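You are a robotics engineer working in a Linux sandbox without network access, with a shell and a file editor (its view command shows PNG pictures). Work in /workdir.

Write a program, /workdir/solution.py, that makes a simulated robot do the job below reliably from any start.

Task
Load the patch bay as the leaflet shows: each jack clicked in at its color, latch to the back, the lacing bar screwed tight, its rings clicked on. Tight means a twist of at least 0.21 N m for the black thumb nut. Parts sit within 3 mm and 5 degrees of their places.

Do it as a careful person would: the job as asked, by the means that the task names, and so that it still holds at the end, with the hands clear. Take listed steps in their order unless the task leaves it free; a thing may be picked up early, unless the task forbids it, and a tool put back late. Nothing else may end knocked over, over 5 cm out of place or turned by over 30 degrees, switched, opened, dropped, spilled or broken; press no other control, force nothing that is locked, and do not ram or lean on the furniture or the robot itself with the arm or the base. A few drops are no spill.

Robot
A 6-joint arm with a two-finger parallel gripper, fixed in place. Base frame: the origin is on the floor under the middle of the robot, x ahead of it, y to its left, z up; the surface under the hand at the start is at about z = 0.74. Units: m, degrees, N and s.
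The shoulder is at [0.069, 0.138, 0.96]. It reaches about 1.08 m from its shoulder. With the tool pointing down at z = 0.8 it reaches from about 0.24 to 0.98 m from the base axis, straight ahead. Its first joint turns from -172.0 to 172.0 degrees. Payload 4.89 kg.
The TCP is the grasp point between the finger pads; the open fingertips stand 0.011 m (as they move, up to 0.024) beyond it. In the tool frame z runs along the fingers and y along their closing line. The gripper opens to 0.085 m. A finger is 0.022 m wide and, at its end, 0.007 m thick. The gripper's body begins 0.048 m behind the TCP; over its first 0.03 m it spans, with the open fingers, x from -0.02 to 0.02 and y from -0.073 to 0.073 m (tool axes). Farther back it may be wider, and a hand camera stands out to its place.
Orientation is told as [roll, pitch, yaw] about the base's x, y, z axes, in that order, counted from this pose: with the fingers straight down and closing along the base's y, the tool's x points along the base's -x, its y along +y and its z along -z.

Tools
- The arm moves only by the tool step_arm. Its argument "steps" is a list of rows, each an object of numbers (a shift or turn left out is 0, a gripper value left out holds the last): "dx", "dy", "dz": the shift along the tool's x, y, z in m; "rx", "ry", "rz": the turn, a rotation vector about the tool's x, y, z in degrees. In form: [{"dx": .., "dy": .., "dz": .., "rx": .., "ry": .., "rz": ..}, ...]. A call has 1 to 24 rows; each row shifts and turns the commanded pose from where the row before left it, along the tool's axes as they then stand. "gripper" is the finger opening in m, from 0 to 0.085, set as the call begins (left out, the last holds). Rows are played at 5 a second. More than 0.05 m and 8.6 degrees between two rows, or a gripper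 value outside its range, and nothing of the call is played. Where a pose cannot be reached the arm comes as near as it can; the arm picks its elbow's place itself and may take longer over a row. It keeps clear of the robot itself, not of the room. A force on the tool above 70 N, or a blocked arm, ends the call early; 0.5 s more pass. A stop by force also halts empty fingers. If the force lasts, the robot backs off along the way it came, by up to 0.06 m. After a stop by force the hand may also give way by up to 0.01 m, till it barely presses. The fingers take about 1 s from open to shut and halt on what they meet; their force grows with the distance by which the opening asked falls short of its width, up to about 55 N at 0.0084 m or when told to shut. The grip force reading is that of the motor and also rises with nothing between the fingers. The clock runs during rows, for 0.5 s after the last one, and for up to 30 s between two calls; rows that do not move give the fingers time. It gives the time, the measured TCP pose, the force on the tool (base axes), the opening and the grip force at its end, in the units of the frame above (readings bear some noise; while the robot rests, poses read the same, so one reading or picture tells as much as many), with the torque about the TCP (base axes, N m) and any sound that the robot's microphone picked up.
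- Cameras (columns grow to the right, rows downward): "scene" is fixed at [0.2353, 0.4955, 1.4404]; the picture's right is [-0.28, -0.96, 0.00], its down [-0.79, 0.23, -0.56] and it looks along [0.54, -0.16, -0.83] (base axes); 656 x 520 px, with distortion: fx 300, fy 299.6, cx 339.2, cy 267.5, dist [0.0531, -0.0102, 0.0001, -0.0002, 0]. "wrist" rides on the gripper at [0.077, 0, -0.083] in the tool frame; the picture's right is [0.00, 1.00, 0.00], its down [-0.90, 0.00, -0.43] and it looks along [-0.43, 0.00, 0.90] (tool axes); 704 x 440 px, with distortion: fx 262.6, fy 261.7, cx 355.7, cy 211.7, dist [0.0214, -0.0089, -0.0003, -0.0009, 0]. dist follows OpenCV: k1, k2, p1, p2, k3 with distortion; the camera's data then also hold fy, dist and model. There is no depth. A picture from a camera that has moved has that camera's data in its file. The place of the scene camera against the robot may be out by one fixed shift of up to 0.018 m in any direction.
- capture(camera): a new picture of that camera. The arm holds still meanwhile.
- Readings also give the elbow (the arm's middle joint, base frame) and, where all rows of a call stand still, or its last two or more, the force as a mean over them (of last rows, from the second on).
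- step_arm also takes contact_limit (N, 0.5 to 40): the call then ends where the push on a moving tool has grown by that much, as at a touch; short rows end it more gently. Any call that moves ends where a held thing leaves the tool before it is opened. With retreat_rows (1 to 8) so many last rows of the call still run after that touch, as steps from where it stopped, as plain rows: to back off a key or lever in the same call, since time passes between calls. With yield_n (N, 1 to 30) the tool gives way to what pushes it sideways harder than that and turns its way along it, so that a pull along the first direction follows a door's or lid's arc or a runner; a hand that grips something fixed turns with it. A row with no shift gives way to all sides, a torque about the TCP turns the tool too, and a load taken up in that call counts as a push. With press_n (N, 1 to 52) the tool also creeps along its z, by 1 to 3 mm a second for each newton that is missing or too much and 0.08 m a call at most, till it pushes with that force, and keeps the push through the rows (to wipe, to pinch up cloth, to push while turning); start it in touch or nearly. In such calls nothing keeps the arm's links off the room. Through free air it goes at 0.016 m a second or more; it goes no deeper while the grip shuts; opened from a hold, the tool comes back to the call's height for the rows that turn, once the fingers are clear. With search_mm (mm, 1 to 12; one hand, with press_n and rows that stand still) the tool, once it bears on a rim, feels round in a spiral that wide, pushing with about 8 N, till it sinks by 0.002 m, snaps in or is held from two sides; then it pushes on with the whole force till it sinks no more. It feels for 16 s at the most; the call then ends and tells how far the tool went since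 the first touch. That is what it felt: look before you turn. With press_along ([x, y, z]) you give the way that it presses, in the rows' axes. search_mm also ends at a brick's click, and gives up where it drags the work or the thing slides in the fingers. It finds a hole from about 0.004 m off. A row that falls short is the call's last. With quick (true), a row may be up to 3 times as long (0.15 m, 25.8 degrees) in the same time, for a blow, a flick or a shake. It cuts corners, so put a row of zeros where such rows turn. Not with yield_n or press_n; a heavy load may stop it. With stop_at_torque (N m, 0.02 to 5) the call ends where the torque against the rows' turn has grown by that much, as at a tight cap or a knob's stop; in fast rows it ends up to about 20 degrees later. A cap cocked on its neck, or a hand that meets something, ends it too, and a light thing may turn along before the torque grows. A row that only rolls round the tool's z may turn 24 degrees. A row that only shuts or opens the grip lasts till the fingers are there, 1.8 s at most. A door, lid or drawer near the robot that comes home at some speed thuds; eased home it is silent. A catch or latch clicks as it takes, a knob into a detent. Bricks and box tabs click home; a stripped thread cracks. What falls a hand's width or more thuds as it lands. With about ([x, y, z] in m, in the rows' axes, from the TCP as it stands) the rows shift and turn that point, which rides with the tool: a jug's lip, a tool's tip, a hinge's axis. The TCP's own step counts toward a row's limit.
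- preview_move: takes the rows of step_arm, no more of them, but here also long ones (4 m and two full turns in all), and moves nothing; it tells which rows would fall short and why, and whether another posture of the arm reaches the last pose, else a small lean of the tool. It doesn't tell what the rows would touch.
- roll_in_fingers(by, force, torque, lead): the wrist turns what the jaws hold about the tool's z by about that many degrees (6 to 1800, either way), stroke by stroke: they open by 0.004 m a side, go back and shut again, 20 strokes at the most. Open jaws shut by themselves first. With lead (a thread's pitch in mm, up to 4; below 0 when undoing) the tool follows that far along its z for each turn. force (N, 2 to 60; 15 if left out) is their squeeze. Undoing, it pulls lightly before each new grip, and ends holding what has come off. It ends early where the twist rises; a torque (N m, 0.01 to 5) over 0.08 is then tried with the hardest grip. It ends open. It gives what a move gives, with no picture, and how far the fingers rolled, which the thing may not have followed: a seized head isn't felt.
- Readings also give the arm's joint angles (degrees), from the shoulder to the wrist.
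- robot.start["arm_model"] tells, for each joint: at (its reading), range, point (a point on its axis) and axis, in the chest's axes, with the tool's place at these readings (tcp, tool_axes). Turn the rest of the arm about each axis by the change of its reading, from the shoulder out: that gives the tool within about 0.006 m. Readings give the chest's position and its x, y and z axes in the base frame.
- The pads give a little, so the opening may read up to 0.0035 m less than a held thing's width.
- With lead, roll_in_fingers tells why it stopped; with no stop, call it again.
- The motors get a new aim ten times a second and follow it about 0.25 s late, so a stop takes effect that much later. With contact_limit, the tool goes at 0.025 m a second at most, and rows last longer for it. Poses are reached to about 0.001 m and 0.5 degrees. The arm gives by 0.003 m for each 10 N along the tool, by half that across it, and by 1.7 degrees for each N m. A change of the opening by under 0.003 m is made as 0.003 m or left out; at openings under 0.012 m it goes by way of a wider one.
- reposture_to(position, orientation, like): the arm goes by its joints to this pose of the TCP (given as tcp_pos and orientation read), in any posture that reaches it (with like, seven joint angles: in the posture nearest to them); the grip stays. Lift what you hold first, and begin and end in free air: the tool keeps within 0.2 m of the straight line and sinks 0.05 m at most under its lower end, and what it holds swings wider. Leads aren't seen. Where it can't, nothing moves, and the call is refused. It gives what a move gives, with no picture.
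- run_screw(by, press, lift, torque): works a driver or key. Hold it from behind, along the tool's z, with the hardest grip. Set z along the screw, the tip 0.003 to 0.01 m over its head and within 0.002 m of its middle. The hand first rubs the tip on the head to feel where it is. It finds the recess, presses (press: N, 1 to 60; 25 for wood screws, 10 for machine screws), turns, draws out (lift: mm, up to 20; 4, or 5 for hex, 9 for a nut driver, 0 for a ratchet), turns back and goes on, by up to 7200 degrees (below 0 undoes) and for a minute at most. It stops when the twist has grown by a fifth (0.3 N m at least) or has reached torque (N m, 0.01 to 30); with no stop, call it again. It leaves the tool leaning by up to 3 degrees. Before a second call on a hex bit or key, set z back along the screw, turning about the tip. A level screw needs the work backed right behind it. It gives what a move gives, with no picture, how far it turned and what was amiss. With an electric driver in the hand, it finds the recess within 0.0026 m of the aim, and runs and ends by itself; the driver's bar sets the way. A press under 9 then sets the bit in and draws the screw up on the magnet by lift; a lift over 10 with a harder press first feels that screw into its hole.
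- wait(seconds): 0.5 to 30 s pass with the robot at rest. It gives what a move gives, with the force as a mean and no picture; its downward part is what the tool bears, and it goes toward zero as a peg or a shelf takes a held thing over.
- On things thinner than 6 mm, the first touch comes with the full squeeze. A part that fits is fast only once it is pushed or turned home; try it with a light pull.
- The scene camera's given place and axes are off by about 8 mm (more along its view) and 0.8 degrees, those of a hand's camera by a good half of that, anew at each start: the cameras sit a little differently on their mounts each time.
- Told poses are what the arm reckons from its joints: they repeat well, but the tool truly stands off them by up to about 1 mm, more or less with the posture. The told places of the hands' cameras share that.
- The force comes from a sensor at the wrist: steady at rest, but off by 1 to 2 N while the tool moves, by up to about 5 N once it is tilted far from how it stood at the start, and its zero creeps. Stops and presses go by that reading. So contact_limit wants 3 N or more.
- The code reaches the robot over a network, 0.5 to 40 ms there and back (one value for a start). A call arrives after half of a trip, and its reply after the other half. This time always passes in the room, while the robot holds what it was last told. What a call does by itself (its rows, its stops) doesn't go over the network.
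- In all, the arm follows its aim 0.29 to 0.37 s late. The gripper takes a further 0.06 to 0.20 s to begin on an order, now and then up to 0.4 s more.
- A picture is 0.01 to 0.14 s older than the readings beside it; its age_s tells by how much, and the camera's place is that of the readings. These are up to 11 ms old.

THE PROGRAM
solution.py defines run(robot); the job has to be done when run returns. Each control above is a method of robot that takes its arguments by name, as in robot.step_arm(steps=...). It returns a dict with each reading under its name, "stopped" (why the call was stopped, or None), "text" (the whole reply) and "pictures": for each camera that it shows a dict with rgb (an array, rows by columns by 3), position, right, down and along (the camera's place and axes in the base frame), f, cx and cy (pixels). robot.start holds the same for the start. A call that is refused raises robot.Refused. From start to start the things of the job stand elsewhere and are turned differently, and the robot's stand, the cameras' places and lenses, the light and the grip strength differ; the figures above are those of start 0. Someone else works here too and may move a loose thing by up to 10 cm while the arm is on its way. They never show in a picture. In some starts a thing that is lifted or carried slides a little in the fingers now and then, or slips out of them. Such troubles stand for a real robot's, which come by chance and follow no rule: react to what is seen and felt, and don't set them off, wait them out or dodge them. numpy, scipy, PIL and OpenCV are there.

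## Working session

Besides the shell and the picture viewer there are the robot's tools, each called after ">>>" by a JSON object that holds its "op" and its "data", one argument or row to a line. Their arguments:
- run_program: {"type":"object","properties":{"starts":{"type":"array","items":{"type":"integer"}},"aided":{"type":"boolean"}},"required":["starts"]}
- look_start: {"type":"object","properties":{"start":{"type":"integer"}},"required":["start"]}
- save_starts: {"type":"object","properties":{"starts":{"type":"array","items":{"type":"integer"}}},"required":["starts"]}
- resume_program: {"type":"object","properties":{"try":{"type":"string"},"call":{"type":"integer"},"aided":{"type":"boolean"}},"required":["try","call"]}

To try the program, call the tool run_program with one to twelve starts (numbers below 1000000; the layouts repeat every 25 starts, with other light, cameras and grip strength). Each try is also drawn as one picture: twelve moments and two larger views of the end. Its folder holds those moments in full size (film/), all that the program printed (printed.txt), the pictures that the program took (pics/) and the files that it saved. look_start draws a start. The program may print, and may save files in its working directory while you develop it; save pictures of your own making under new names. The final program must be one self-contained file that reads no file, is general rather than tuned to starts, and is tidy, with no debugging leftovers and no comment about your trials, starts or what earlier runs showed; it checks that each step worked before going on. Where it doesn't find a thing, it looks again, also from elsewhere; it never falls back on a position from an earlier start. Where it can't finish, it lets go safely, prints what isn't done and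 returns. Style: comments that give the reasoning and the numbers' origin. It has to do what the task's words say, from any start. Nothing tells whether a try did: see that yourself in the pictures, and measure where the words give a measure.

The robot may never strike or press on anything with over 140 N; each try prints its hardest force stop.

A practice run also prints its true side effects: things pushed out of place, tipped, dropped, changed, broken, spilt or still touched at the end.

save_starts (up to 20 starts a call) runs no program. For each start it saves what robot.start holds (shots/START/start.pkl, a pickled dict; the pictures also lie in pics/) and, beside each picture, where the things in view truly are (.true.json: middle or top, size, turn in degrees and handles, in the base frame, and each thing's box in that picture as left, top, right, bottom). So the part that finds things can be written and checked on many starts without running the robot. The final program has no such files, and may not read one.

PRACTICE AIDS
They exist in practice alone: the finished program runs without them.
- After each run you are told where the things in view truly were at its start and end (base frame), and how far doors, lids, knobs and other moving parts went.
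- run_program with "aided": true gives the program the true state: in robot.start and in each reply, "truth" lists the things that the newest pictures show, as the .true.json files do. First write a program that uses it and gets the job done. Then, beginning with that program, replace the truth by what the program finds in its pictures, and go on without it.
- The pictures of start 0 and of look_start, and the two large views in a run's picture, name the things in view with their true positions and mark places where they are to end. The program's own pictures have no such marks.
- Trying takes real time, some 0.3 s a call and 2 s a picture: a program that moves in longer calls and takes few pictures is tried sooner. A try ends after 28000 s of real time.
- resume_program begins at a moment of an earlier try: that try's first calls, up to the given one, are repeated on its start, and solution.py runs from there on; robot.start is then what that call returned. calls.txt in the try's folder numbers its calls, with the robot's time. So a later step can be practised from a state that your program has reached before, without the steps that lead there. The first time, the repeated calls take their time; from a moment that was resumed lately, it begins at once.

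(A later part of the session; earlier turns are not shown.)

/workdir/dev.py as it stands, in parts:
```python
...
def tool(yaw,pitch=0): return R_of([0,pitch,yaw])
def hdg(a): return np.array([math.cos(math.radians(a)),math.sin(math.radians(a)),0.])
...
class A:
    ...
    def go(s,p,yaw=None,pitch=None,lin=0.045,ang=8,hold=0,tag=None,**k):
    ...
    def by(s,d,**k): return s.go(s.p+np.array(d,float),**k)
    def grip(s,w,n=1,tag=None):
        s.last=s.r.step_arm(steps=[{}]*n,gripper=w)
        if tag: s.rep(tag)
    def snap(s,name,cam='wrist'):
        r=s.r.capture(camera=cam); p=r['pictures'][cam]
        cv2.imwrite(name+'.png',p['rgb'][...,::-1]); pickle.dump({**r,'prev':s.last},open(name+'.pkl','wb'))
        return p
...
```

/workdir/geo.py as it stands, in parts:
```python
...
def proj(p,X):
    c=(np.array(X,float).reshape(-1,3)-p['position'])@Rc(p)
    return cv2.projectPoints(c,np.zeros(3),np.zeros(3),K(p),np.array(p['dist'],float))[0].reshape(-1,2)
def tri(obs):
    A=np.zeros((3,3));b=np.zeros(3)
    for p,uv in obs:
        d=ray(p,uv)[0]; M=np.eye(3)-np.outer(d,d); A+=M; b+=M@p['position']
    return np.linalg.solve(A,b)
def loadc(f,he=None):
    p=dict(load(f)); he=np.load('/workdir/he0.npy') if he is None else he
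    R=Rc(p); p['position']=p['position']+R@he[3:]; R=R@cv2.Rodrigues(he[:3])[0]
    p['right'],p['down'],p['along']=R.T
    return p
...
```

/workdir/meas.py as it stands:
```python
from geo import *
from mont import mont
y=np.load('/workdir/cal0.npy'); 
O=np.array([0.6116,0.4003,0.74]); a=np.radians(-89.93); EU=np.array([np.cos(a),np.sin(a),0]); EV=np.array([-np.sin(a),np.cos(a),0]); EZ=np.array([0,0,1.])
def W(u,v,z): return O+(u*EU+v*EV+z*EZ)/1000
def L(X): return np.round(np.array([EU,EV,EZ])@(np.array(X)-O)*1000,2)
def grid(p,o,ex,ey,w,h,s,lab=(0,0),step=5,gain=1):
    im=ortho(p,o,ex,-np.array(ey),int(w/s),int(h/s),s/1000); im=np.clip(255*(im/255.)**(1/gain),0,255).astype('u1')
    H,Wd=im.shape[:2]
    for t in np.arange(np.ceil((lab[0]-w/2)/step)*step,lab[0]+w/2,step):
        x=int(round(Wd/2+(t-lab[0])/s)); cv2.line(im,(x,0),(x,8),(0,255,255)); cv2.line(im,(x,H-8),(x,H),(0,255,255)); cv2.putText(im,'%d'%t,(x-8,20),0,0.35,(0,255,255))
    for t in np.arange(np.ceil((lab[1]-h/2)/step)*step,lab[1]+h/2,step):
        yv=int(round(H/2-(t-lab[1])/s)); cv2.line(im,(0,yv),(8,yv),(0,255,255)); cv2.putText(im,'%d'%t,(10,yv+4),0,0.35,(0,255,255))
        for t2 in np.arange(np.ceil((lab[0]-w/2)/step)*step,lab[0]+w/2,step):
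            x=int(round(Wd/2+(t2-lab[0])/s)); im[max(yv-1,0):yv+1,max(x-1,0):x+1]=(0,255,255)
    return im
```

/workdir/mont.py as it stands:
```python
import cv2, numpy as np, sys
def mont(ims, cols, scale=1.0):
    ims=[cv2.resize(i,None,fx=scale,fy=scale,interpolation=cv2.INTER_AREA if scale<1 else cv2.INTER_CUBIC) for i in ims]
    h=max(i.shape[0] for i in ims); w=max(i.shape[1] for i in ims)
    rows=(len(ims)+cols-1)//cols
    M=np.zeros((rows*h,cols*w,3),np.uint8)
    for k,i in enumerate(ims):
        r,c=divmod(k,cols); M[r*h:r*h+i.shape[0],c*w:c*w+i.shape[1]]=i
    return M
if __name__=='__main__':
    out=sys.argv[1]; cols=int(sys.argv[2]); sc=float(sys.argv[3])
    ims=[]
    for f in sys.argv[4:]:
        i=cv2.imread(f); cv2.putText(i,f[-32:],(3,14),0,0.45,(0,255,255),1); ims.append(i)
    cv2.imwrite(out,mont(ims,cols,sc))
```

View /workdir/v/a.png

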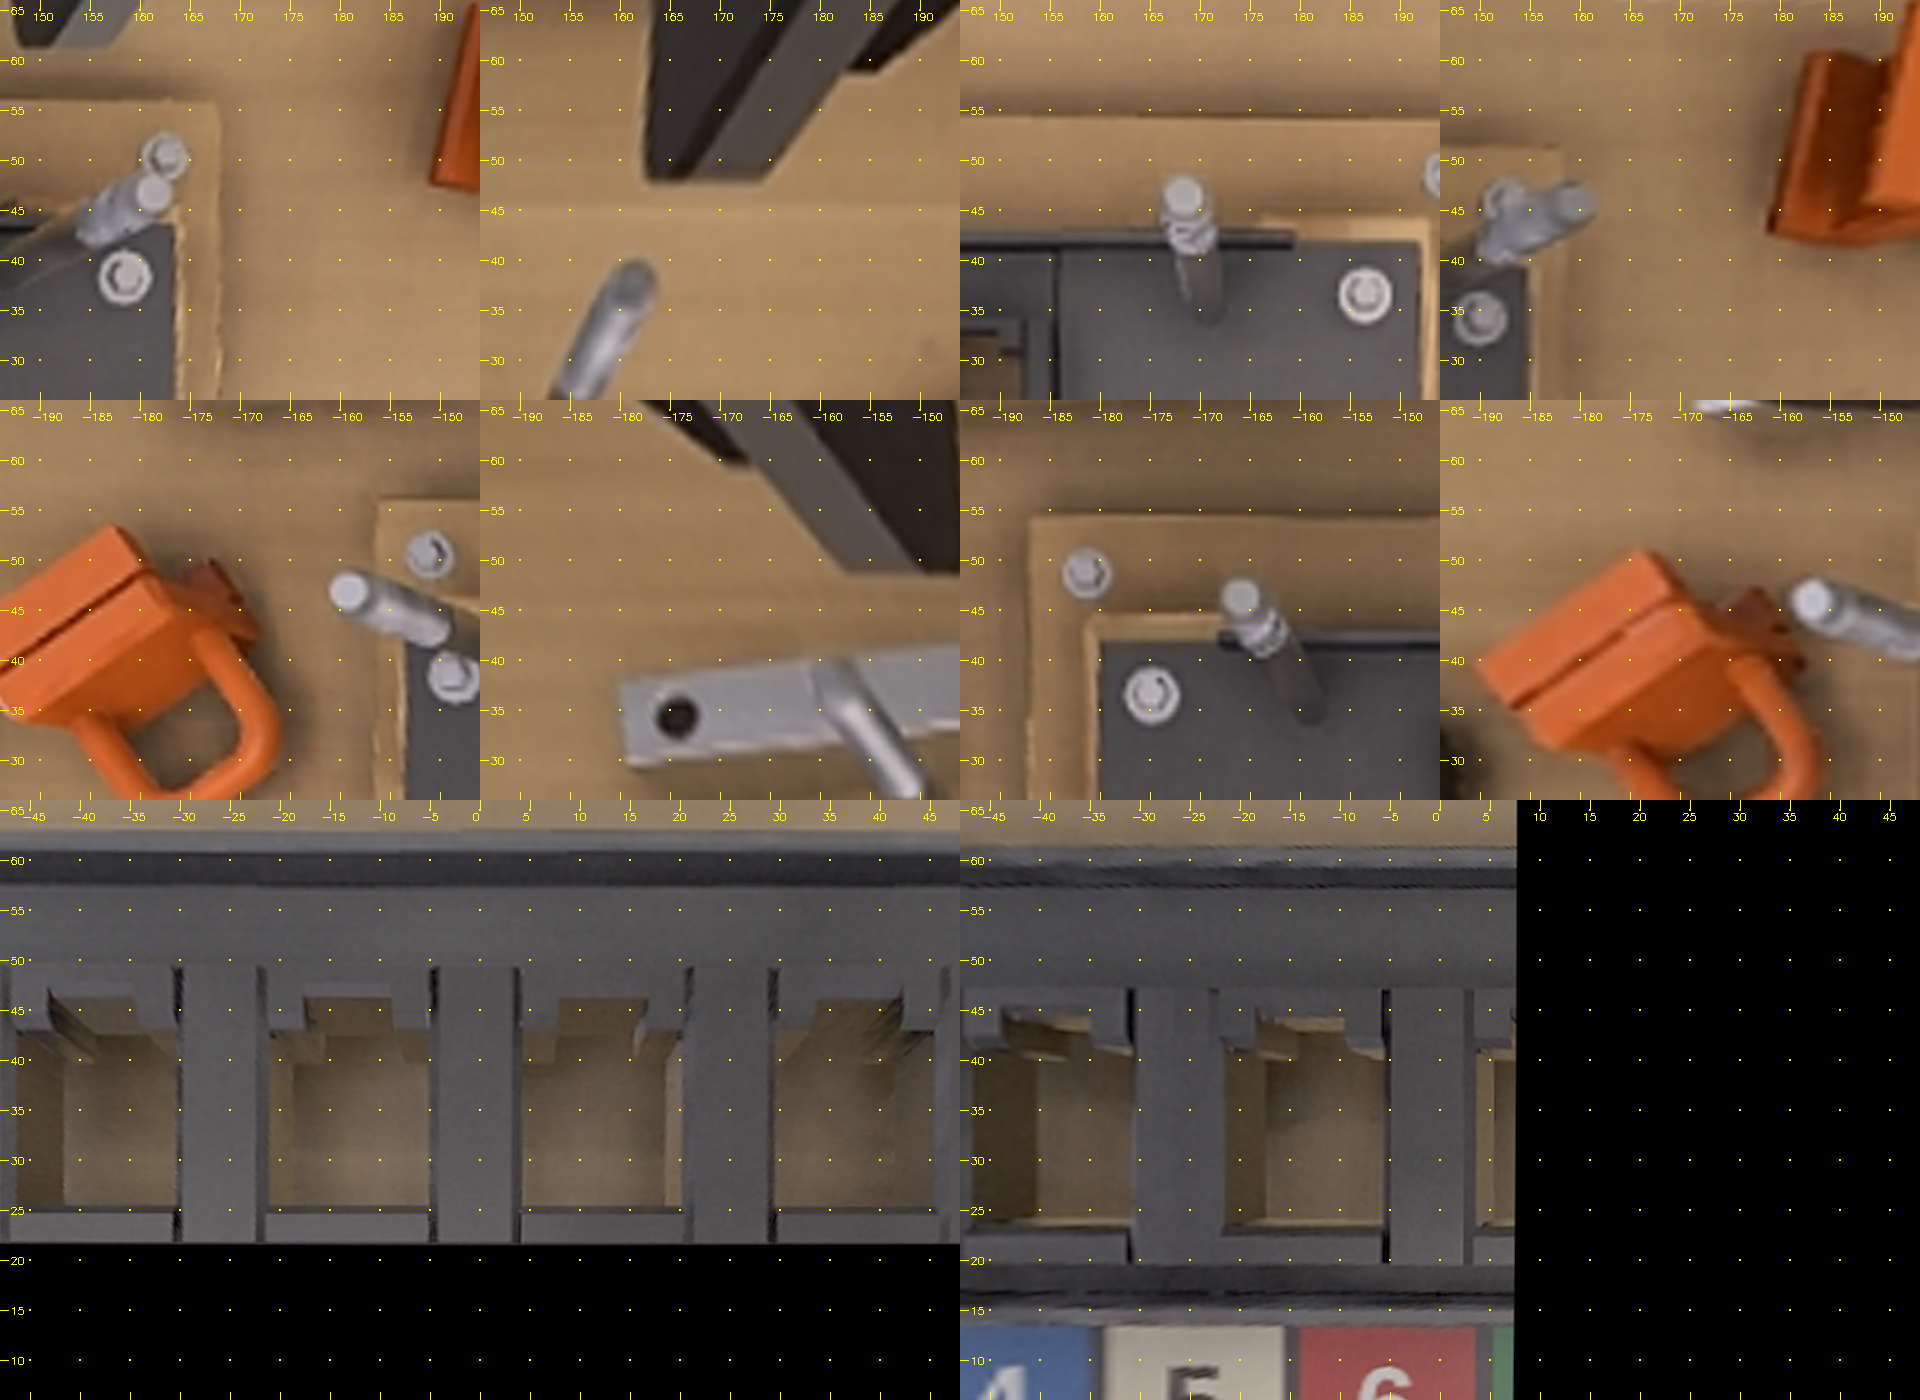

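```bash
cd /workdir; python3 - <<'E'
from meas import *
P=[loadc(f'runs/006_start0/P{k}.pkl') for k in range(19)]
def t(obs): return L(tri([(P[k],proj(P[k],W(u,v,110))[0]) for k,u,v in obs]))
print(t([(1,161.3,46.7),(4,161.4,38),(18,168.3,46.5),(14,159.4,45.9)]))
print(t([(2,-159.2,46.9),(17,-166,46.3),(8,-156.7,46),(3,-159.2,38.3)]))
Q=[loadc(f'runs/004_start0/P{k}.pkl') for k in range(3)]
B=np.hstack([grid(q,W(-12,33,42),EU,EV,48,40,0.05,(-12,33),step=2,gain=1.7) for q in Q[:2]])
S=W(168,45,0)
C=np.hstack([grid(Q[2],W(168,45,70),EU,EZ,96,100,0.2,(168,70),gain=1.3),grid(P[14],W(168,45,70),-EV,EZ,96,100,0.2,(-45,70),gain=1.3),grid(Q[2],W(165,35,31),EU,EV,96,100,0.2,(165,35),gain=1.3),grid(P[18],W(180,35,12),EU,EV,96,100,0.2,(180,35),gain=1.3)])
cv2.imwrite('v/a.png',np.vstack([B,C]))
E
```

```text
[167.71  50.08  96.33]
[-168.24   50.15   96.05]
```

View /workdir/v/a.png

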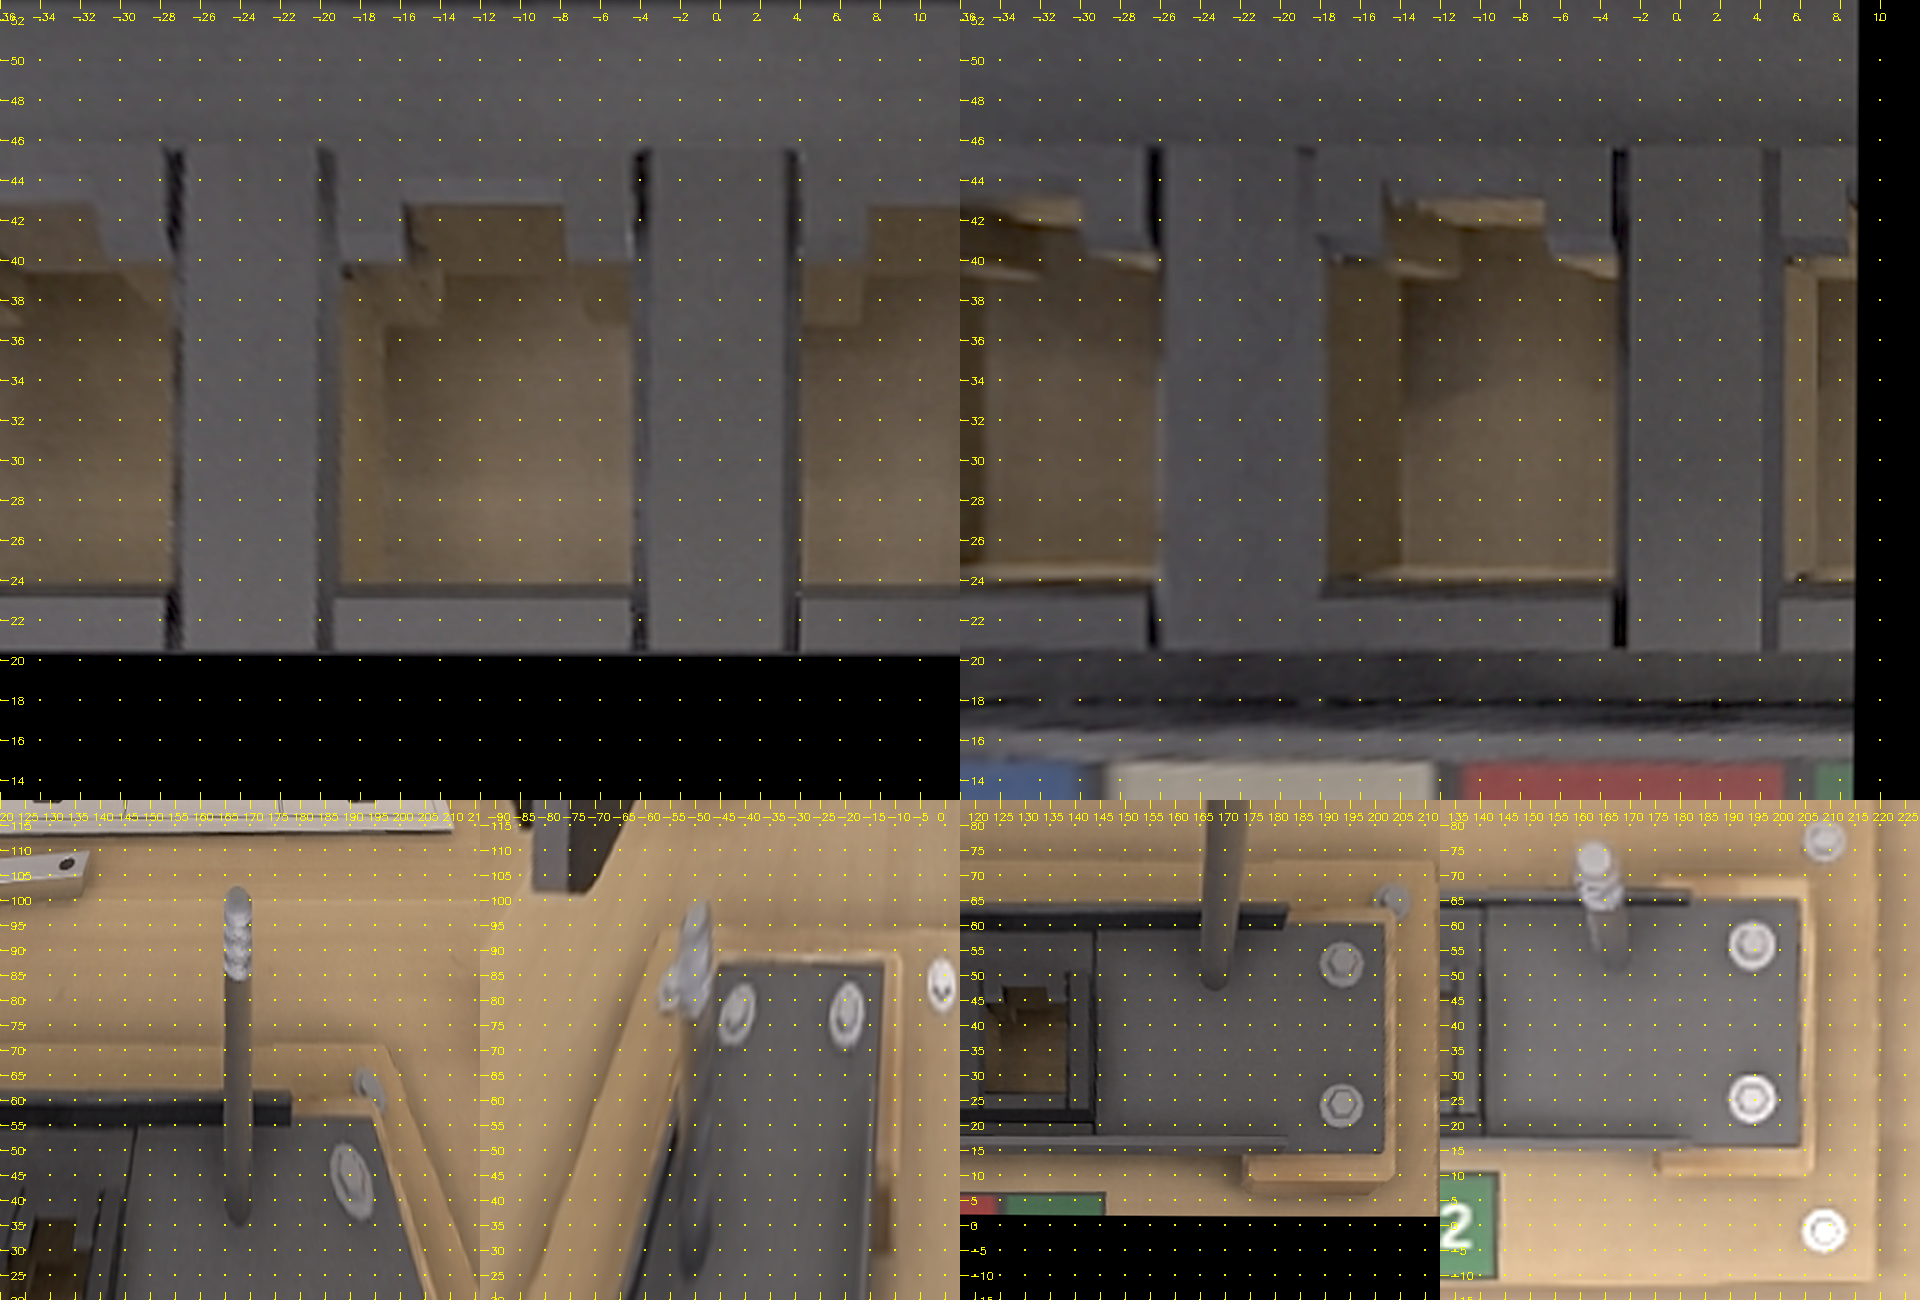

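```bash
cd /workdir; cat >> meas.py <<'E'
def hd(a): return np.array([np.cos(np.radians(a)),np.sin(np.radians(a)),0])
E
python3 - <<'E'
from meas import *
ims=[]
for n,c,yaw,ks in (('J',[0.523,0.337,0],-105,[0,2,4,6]),('C',[0.465,0.41,0],-43,[0,2,4,6])):
  for k in ks[:3]:
    p=loadc(f'runs/006_start0/{n}{k}.pkl'); o=np.array(c)+[0,0,0.7568]
    ims.append(grid(p,o,hd(yaw),hd(yaw+90),32,44,0.05,step=2,gain=1.3))
    d=p['position']-o; print(n,k,np.round([d@hd(yaw)*1000,d@hd(yaw+90)*1000,d[2]*1000]))
cv2.imwrite('v/a.png',mont(ims,3))
E
```

```text
J 0 [  5.   2. 135.]
J 2 [ -1.  -2. 137.]
J 4 [  2.  -8. 136.]
C 0 [  3.  -4. 135.]
C 2 [ -2.  -0. 135.]
C 4 [ -6.  -5. 135.]
```

View /workdir/v/a.png

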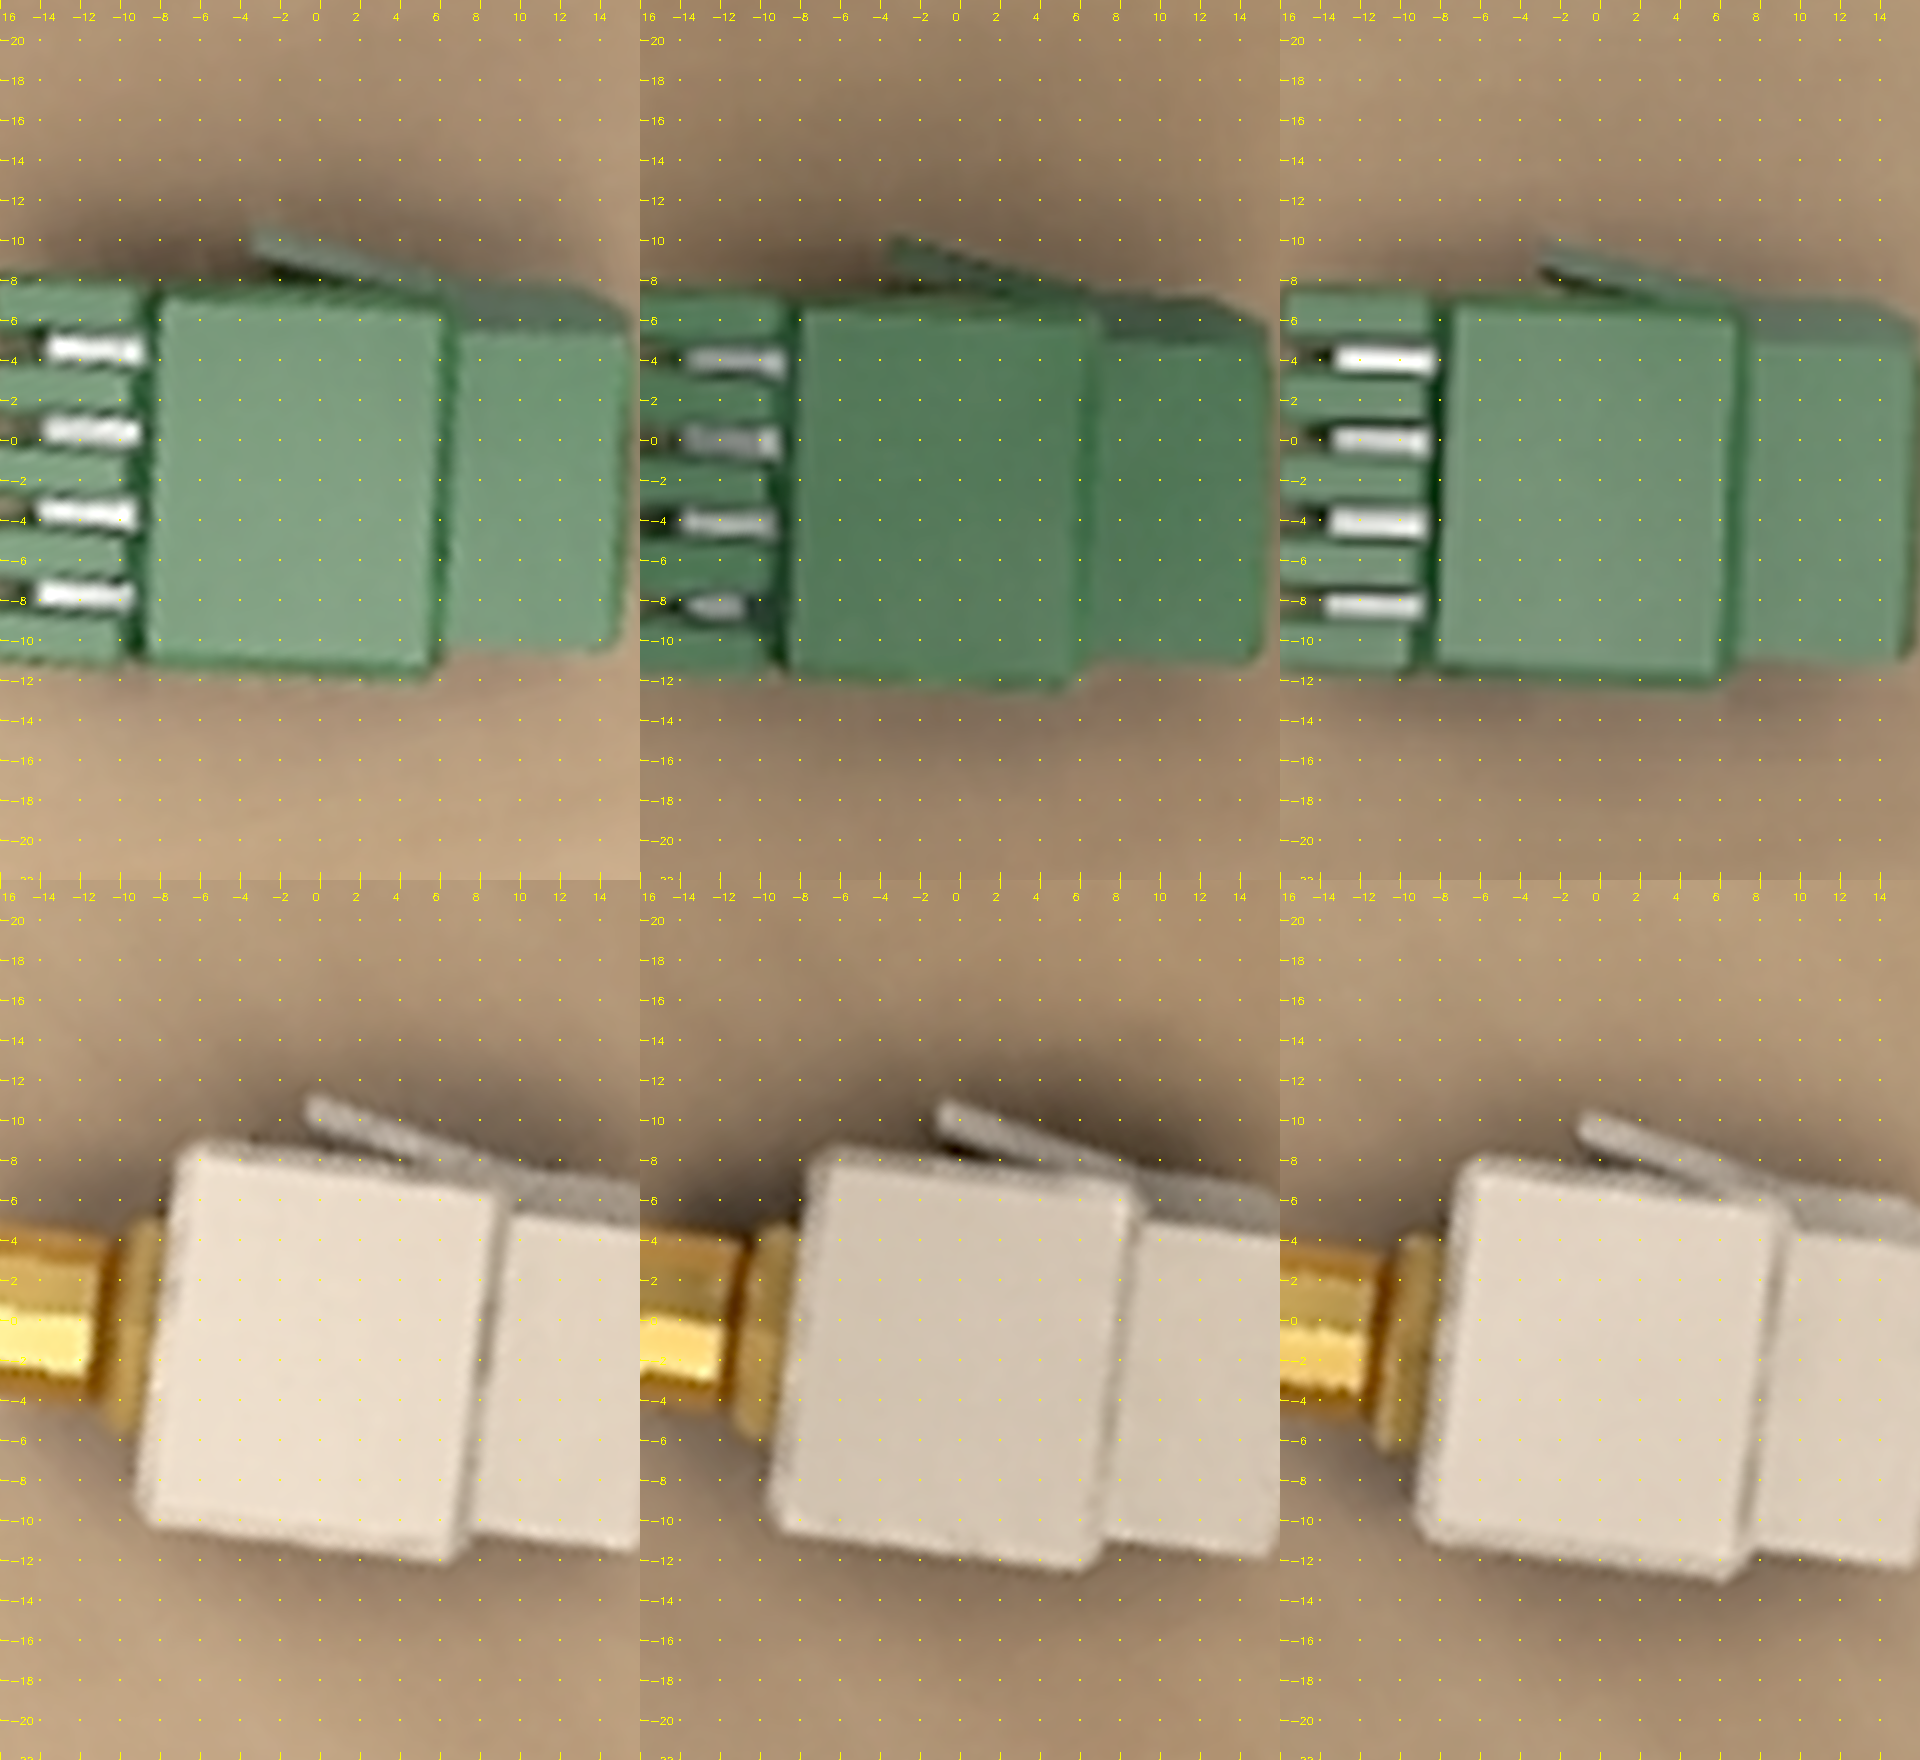

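```bash
cd /workdir; python3 - <<'E'
from meas import *
ims=[]
c=np.array([0.532,0.822,0]); 
for k,z in ((1,0.764),(2,0.764),(1,0.752),(2,0.752)):
    p=loadc(f'runs/004_start0/R{k}.pkl'); o=c+[0,0,z]
    d=p['position']-o; print(k,np.round([d@hd(-135)*1000,d@hd(-45)*1000,d[2]*1000]))
ims=[]
for k,z in ((0,0.764),(2,0.764),(0,0.752),(2,0.752),(1,0.764),(3,0.764)):
    p=loadc(f'runs/006_start0/R{k}.pkl'); o=np.array([0.679,0.125,z])
    ims.append(grid(p,o,hd(-100),hd(-10),60,50,0.1,step=5,gain=1.3))
    d=p['position']-o; print(k,np.round([d@hd(-100)*1000,d@hd(-10)*1000,d[2]*1000]))
for n,c,z in (('N0',[0.483,0.053],0.7575),('N1',[0.483,0.053],0.7575),('S0',[0.68,-0.062],0.782)):
    p=loadc(f'runs/006_start0/{n}.pkl'); o=np.array([*c,z])
    ims.append(grid(p,o,hd(-90),hd(0),60,50,0.1,step=5,gain=1.3))
cv2.imwrite('v/a.png',mont(ims,3))
E
```

```text
1 [46. -4. 76.]
2 [44. 44. 76.]
1 [46. -4. 88.]
2 [44. 44. 88.]
0 [ 14.  10. 158.]
2 [  8.   9. 158.]
0 [ 14.  10. 170.]
2 [  8.   9. 170.]
1 [ 27. -61. 125.]
3 [ 81.   8. 127.]
```

View /workdir/v/a.png

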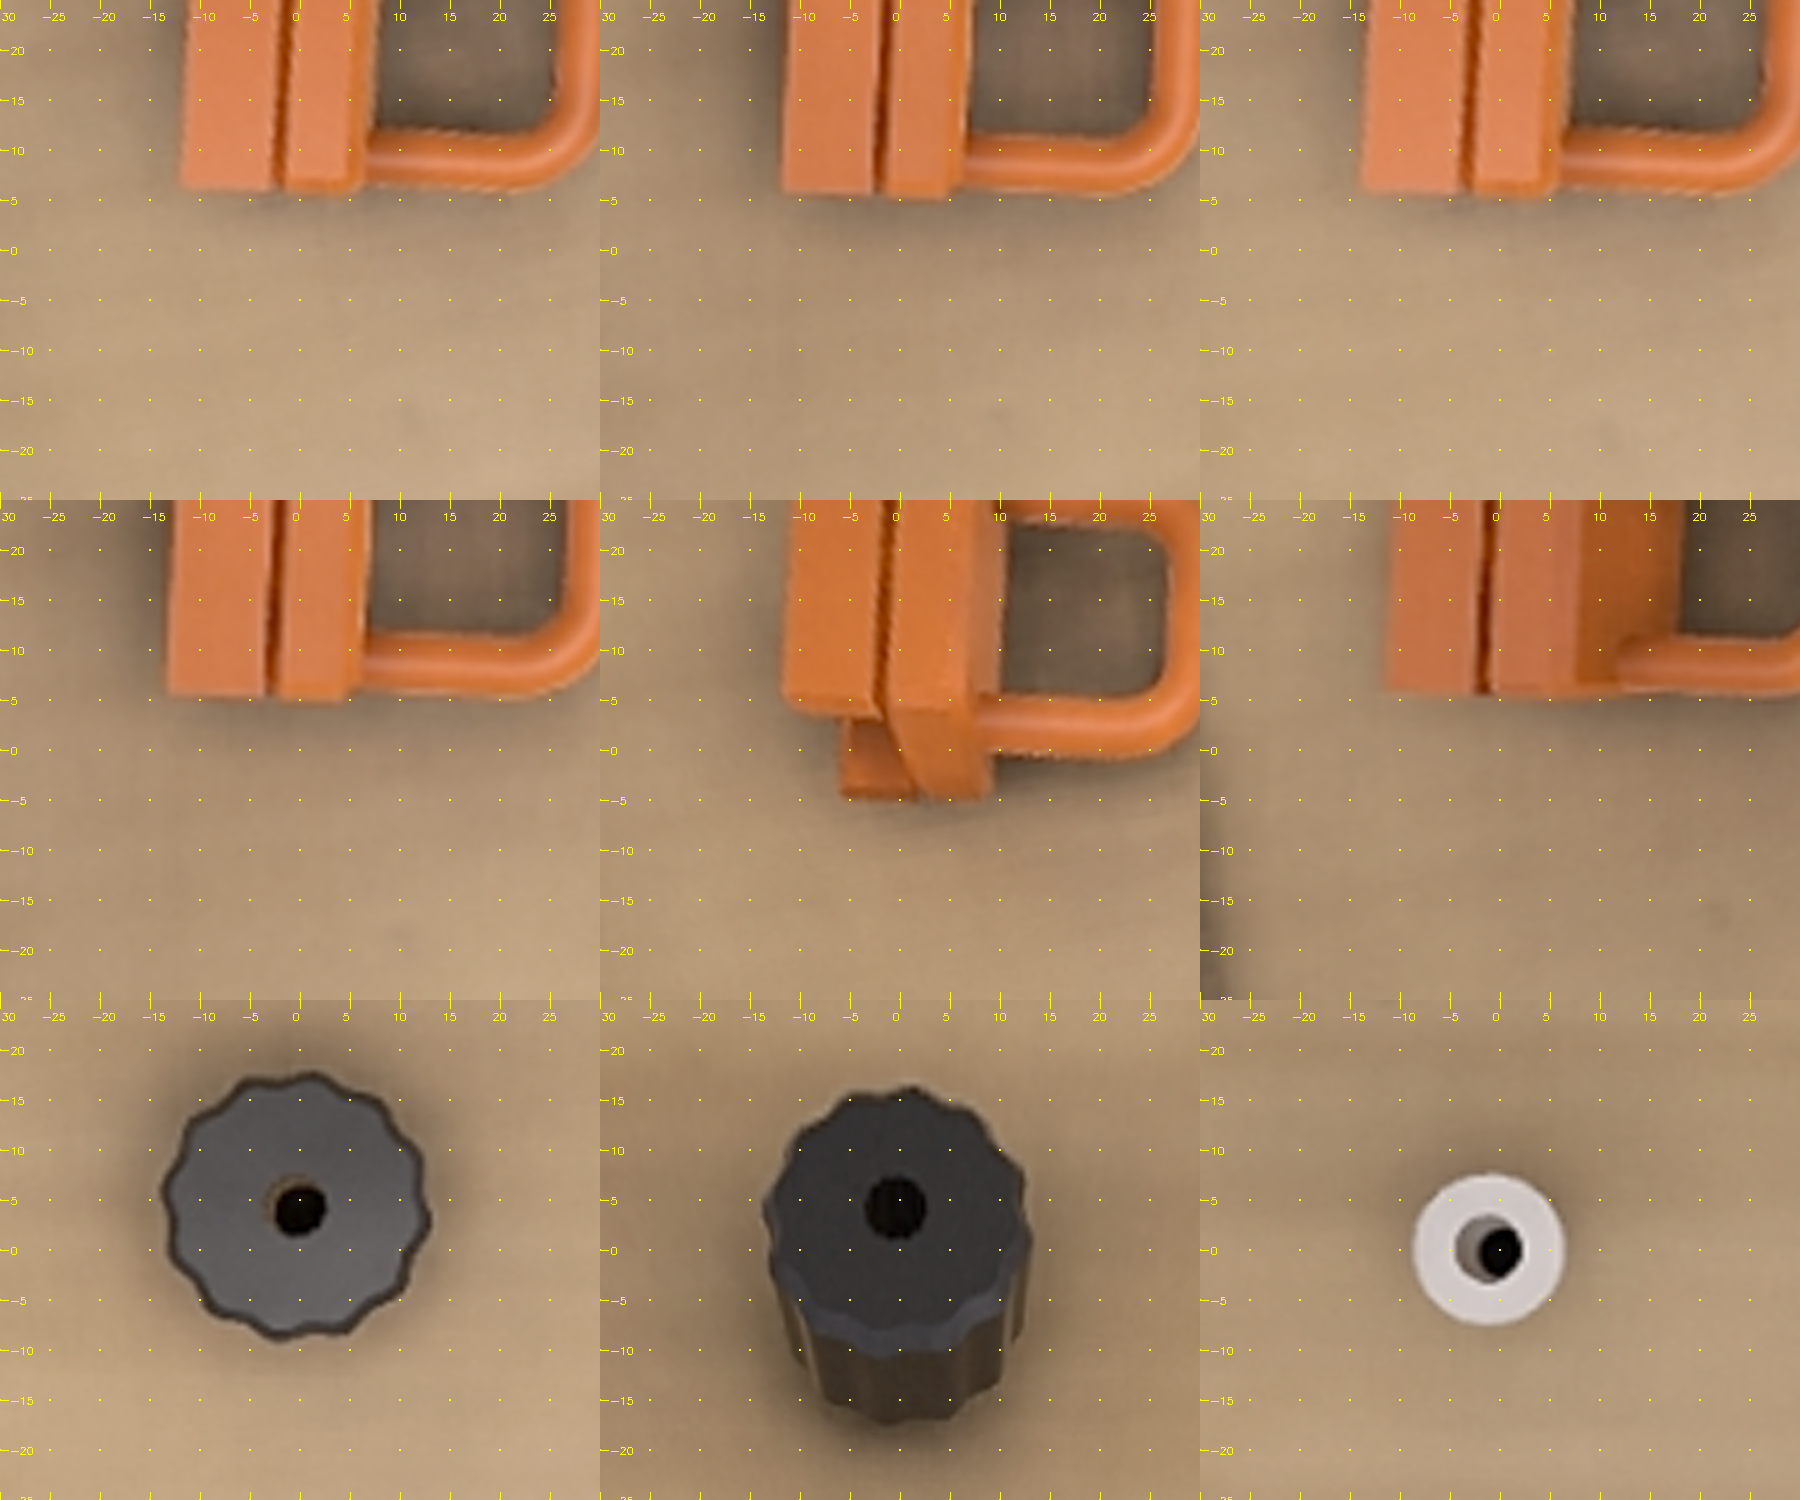

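```bash
cd /workdir; cat >> dev.py <<'E'
O=np.array([0.6116,0.4003,0.74]); PA=-89.93; EU=hdg(PA); EV=hdg(PA+90); EZ=np.array([0,0,1.])
def W(u,v,z): return O+(u*EU+v*EV+z*EZ)/1000
def tr(a,name,near):
    t=[x for x in a.last.get('truth',[]) if name in x['name']]
    if t: print('   truth',min(t,key=lambda x:np.linalg.norm(np.array(x['centre'])[:2]-near[:2])))
E
cat > solution.py <<'E'
import sys; sys.path.insert(0,'/workdir')
from dev import *
def run(robot):
    a=A(robot)
    c=np.array([0.523,0.337,0.7484])-0.0012*hdg(-105)-0.0022*hdg(-15)
    yaw=72; G=np.array([-0.0038,0,0.0209])
    p=c-tool(yaw,45)@G
    a.go([p[0],p[1],0.92],yaw,20,gripper=0.036); a.go(p+[0,0,0.05],yaw,45); 
    a.go(p,hold=1,tag='at'); a.snap('a0')
    a.grip(0,tag='shut'); a.grip(0,2,tag='shut');a.snap('a1')
    a.by([0,0,0.05],tag='up'); a.snap('a2')
    s=np.array([0.54,0.0,0.756]); yaw=0
    p=s-tool(yaw,-45)@G
    a.go([0.55,0.3,0.90],40,20); a.go([p[0],p[1],0.90],yaw,-45); a.go(p+[0,0,0.008],hold=1,tag='over'); a.snap('a3')
    a.by([0,0,-0.012],lin=0.002,contact_limit=4,tag='touch'); a.snap('a4')
    a.grip(0.036,tag='open'); a.snap('a5')
    a.go(a.p-0.04*a.R[:,2],hold=1); a.snap('a6'); tr(a,'green',s)
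    a.go([s[0],s[1],0.84],0,0,hold=1); a.snap('a7')
    a.go([s[0],s[1],0.74+0.0235+0.011],hold=1,tag='down'); a.snap('a8')
    a.grip(0,tag='shut'); a.grip(0,2,tag='shut'); a.snap('a9')
    a.by([0,0,0.1],hold=1); a.snap('a10')
    a.go(W(12,32.3,120),90,0)
    a.go(W(12,32.3,40+34.5+4),hold=2,tag='over port'); a.snap('a11')
E
```

```text
(no output)
```

>>> {"op": "run_program", "data": {
  "starts": [0],
  "aided": true
}}

```text
start 0: the program ran to its end; ended at 31 s after 31 calls; force stops 0; side effects: pp jack7 is still touched; picture: runs/008_start0/film.png
truly, at the start (base frame, m): lacing bar middle [0.747, 0.482, 0.748], turned -83.0 degrees; bar spacer middle [0.465, 0.464, 0.761], turned -88.0 degrees; bar spacer middle [0.68, -0.062, 0.761], turned -142.0 degrees; blue network jack middle [0.474, 0.229, 0.748], turned -103.0 degrees; blue network jack middle [0.546, 0.727, 0.748], turned 66.0 degrees; yellow network jack middle [0.452, 0.622, 0.748], turned 46.0 degrees; blue network jack middle [0.544, 0.449, 0.748], turned 119.0 degrees; cream coax coupler middle [0.465, 0.41, 0.748], turned -43.0 degrees; red network jack middle [0.421, 0.205, 0.748], turned -114.0 degrees; green network jack middle [0.523, 0.337, 0.748], turned -105.0 degrees; blue network jack middle [0.38, 0.665, 0.748], turned -179.0 degrees; yellow network jack middle [0.55, 0.562, 0.748], turned -134.0 degrees; cream coax coupler middle [0.468, 0.685, 0.748], turned 59.0 degrees; red network jack middle [0.456, 0.123, 0.748], turned 114.0 degrees; green network jack middle [0.53, 0.194, 0.748], turned -106.0 degrees; black thumb nut middle [0.655, 0.72, 0.749], turned -120.0 degrees
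truly, at the end (base frame, m): lacing bar middle [0.747, 0.482, 0.748], turned -83.0 degrees; bar spacer middle [0.465, 0.464, 0.761], turned -88.0 degrees; bar spacer middle [0.68, -0.062, 0.761], turned -142.0 degrees; blue network jack middle [0.474, 0.229, 0.748], turned -103.0 degrees; blue network jack middle [0.546, 0.727, 0.748], turned 66.0 degrees; yellow network jack middle [0.452, 0.622, 0.748], turned 46.0 degrees; blue network jack middle [0.544, 0.449, 0.748], turned 119.0 degrees; cream coax coupler middle [0.465, 0.41, 0.748], turned -43.0 degrees; red network jack middle [0.421, 0.205, 0.748], turned -114.0 degrees; green network jack middle [0.645, 0.389, 0.8], turned -90.0 degrees; blue network jack middle [0.38, 0.665, 0.748], turned -179.0 degrees; yellow network jack middle [0.55, 0.562, 0.748], turned -134.0 degrees; cream coax coupler middle [0.468, 0.685, 0.748], turned 59.0 degrees; red network jack middle [0.456, 0.123, 0.748], turned 114.0 degrees; green network jack middle [0.53, 0.194, 0.748], turned -106.0 degrees; black thumb nut middle [0.655, 0.72, 0.749], turned -120.0 degrees
at 5.5 [0.5246, 0.3509, 0.7661] e [-0.2  0.5  0.2] [-0.2, 44.8, 71.7] F [0.2, 1.7, -0.5] T [-0.26, 0.0, 0.08] w 0.0359 0.1  
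shut 7.0 [0.5246, 0.3508, 0.7662] e [-0.2  0.4  0.3] [0.5, 44.8, 72.2] F [0.3, 2.1, 0.1] T [-0.23, 0.01, 0.08] w 0.023 54.8  
shut 8.1 [0.5246, 0.3508, 0.7662] e [-0.2  0.4  0.3] [0.5, 44.8, 72.2] F [0.5, 2.2, -0.1] T [-0.25, 0.02, 0.07] w 0.023 54.6  
up 9.2 [0.525, 0.3506, 0.8165] e [0.1 0.2 0.4] [0.3, 45.1, 72.2] F [-0.2, 1.7, -1.4] T [-0.34, -0.01, 0.11] w 0.023 54.6  
over 15.2 [0.5226, 0.0004, 0.7757] e [ 0.   0.3 -0.3] [0.1, -45.1, 0.1] F [1.9, 0.9, -0.1] T [-0.07, 0.13, -0.15] w 0.0226 54.6  
touch 16.9 [0.5228, 0.0, 0.7694] e [ 0.2 -0.1  0. ] [0.1, -45.1, 0.1] F [0.8, 1.3, 0.6] T [-0.13, -0.02, -0.16] w 0.0226 55.2 stopped in row 6: the force on the tool changed by as much as was aske 
open 18.2 [0.5228, 0.0, 0.7694] e [ 0.2 -0.1  0. ] [0.1, -45.1, 0.1] F [1.1, 1.4, 0.0] T [-0.14, 0.05, -0.17] w 0.0363 0.0  
   truth {'name': 'green network jack', 'centre': [0.541, -0.001, 0.757], 'size': [0.017, 0.023, 0.033], 'yaw': -180.0, 'tilt': 0, 'foot_top_z': [0.74, 0.773]}
down 22.8 [0.5402, -0.0002, 0.7748] e [ 0.1 -0.2  0.2] [-0.1, 0.0, 0.0] F [0.2, -0.3, 0.7] T [0.04, 0.02, 0.0] w 0.0363 0.0  
shut 24.3 [0.5401, -0.0002, 0.7749] e [ 0.  -0.2  0.3] [-0.1, 0.0, 0.0] F [0.5, -0.2, 1.3] T [0.02, 0.06, -0.01] w 0.0226 54.6  
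shut 25.4 [0.5401, -0.0002, 0.7749] e [ 0.  -0.2  0.3] [-0.1, 0.0, -0.1] F [0.8, -0.4, 0.9] T [0.05, 0.08, -0.01] w 0.0226 54.4  
over port 31.3 [0.6447, 0.3879, 0.818] e [ 0.6 -0.3 -0.4] [0.0, -0.1, 89.8] F [0.9, -0.2, -0.5] T [0.02, 0.11, 0.01] w 0.0226 54.3
```

```bash
cd /workdir; cat > crop.py <<'E'
import cv2,sys
from mont import mont
d=sys.argv[1]; box=list(map(int,sys.argv[2].split(','))); sc=float(sys.argv[3]); cols=int(sys.argv[4])
ims=[]
for n in sys.argv[5:]:
    i=cv2.imread(f'{d}/{n}.png')[box[1]:box[3],box[0]:box[2]]
    i=cv2.resize(cv2.rotate(i,cv2.ROTATE_180),None,fx=sc,fy=sc,interpolation=cv2.INTER_CUBIC); cv2.putText(i,n[-20:],(3,14),0,0.5,(0,255,255),1); ims.append(i)
cv2.imwrite('/workdir/v/a.png',mont(ims,cols))
E
python3 crop.py runs/008_start0 270,170,430,310 2.6 4 a0 a1 a2 a3 a4 a5 a6 a7 a8 a9 a10 a11
```

```text
(no output)
```

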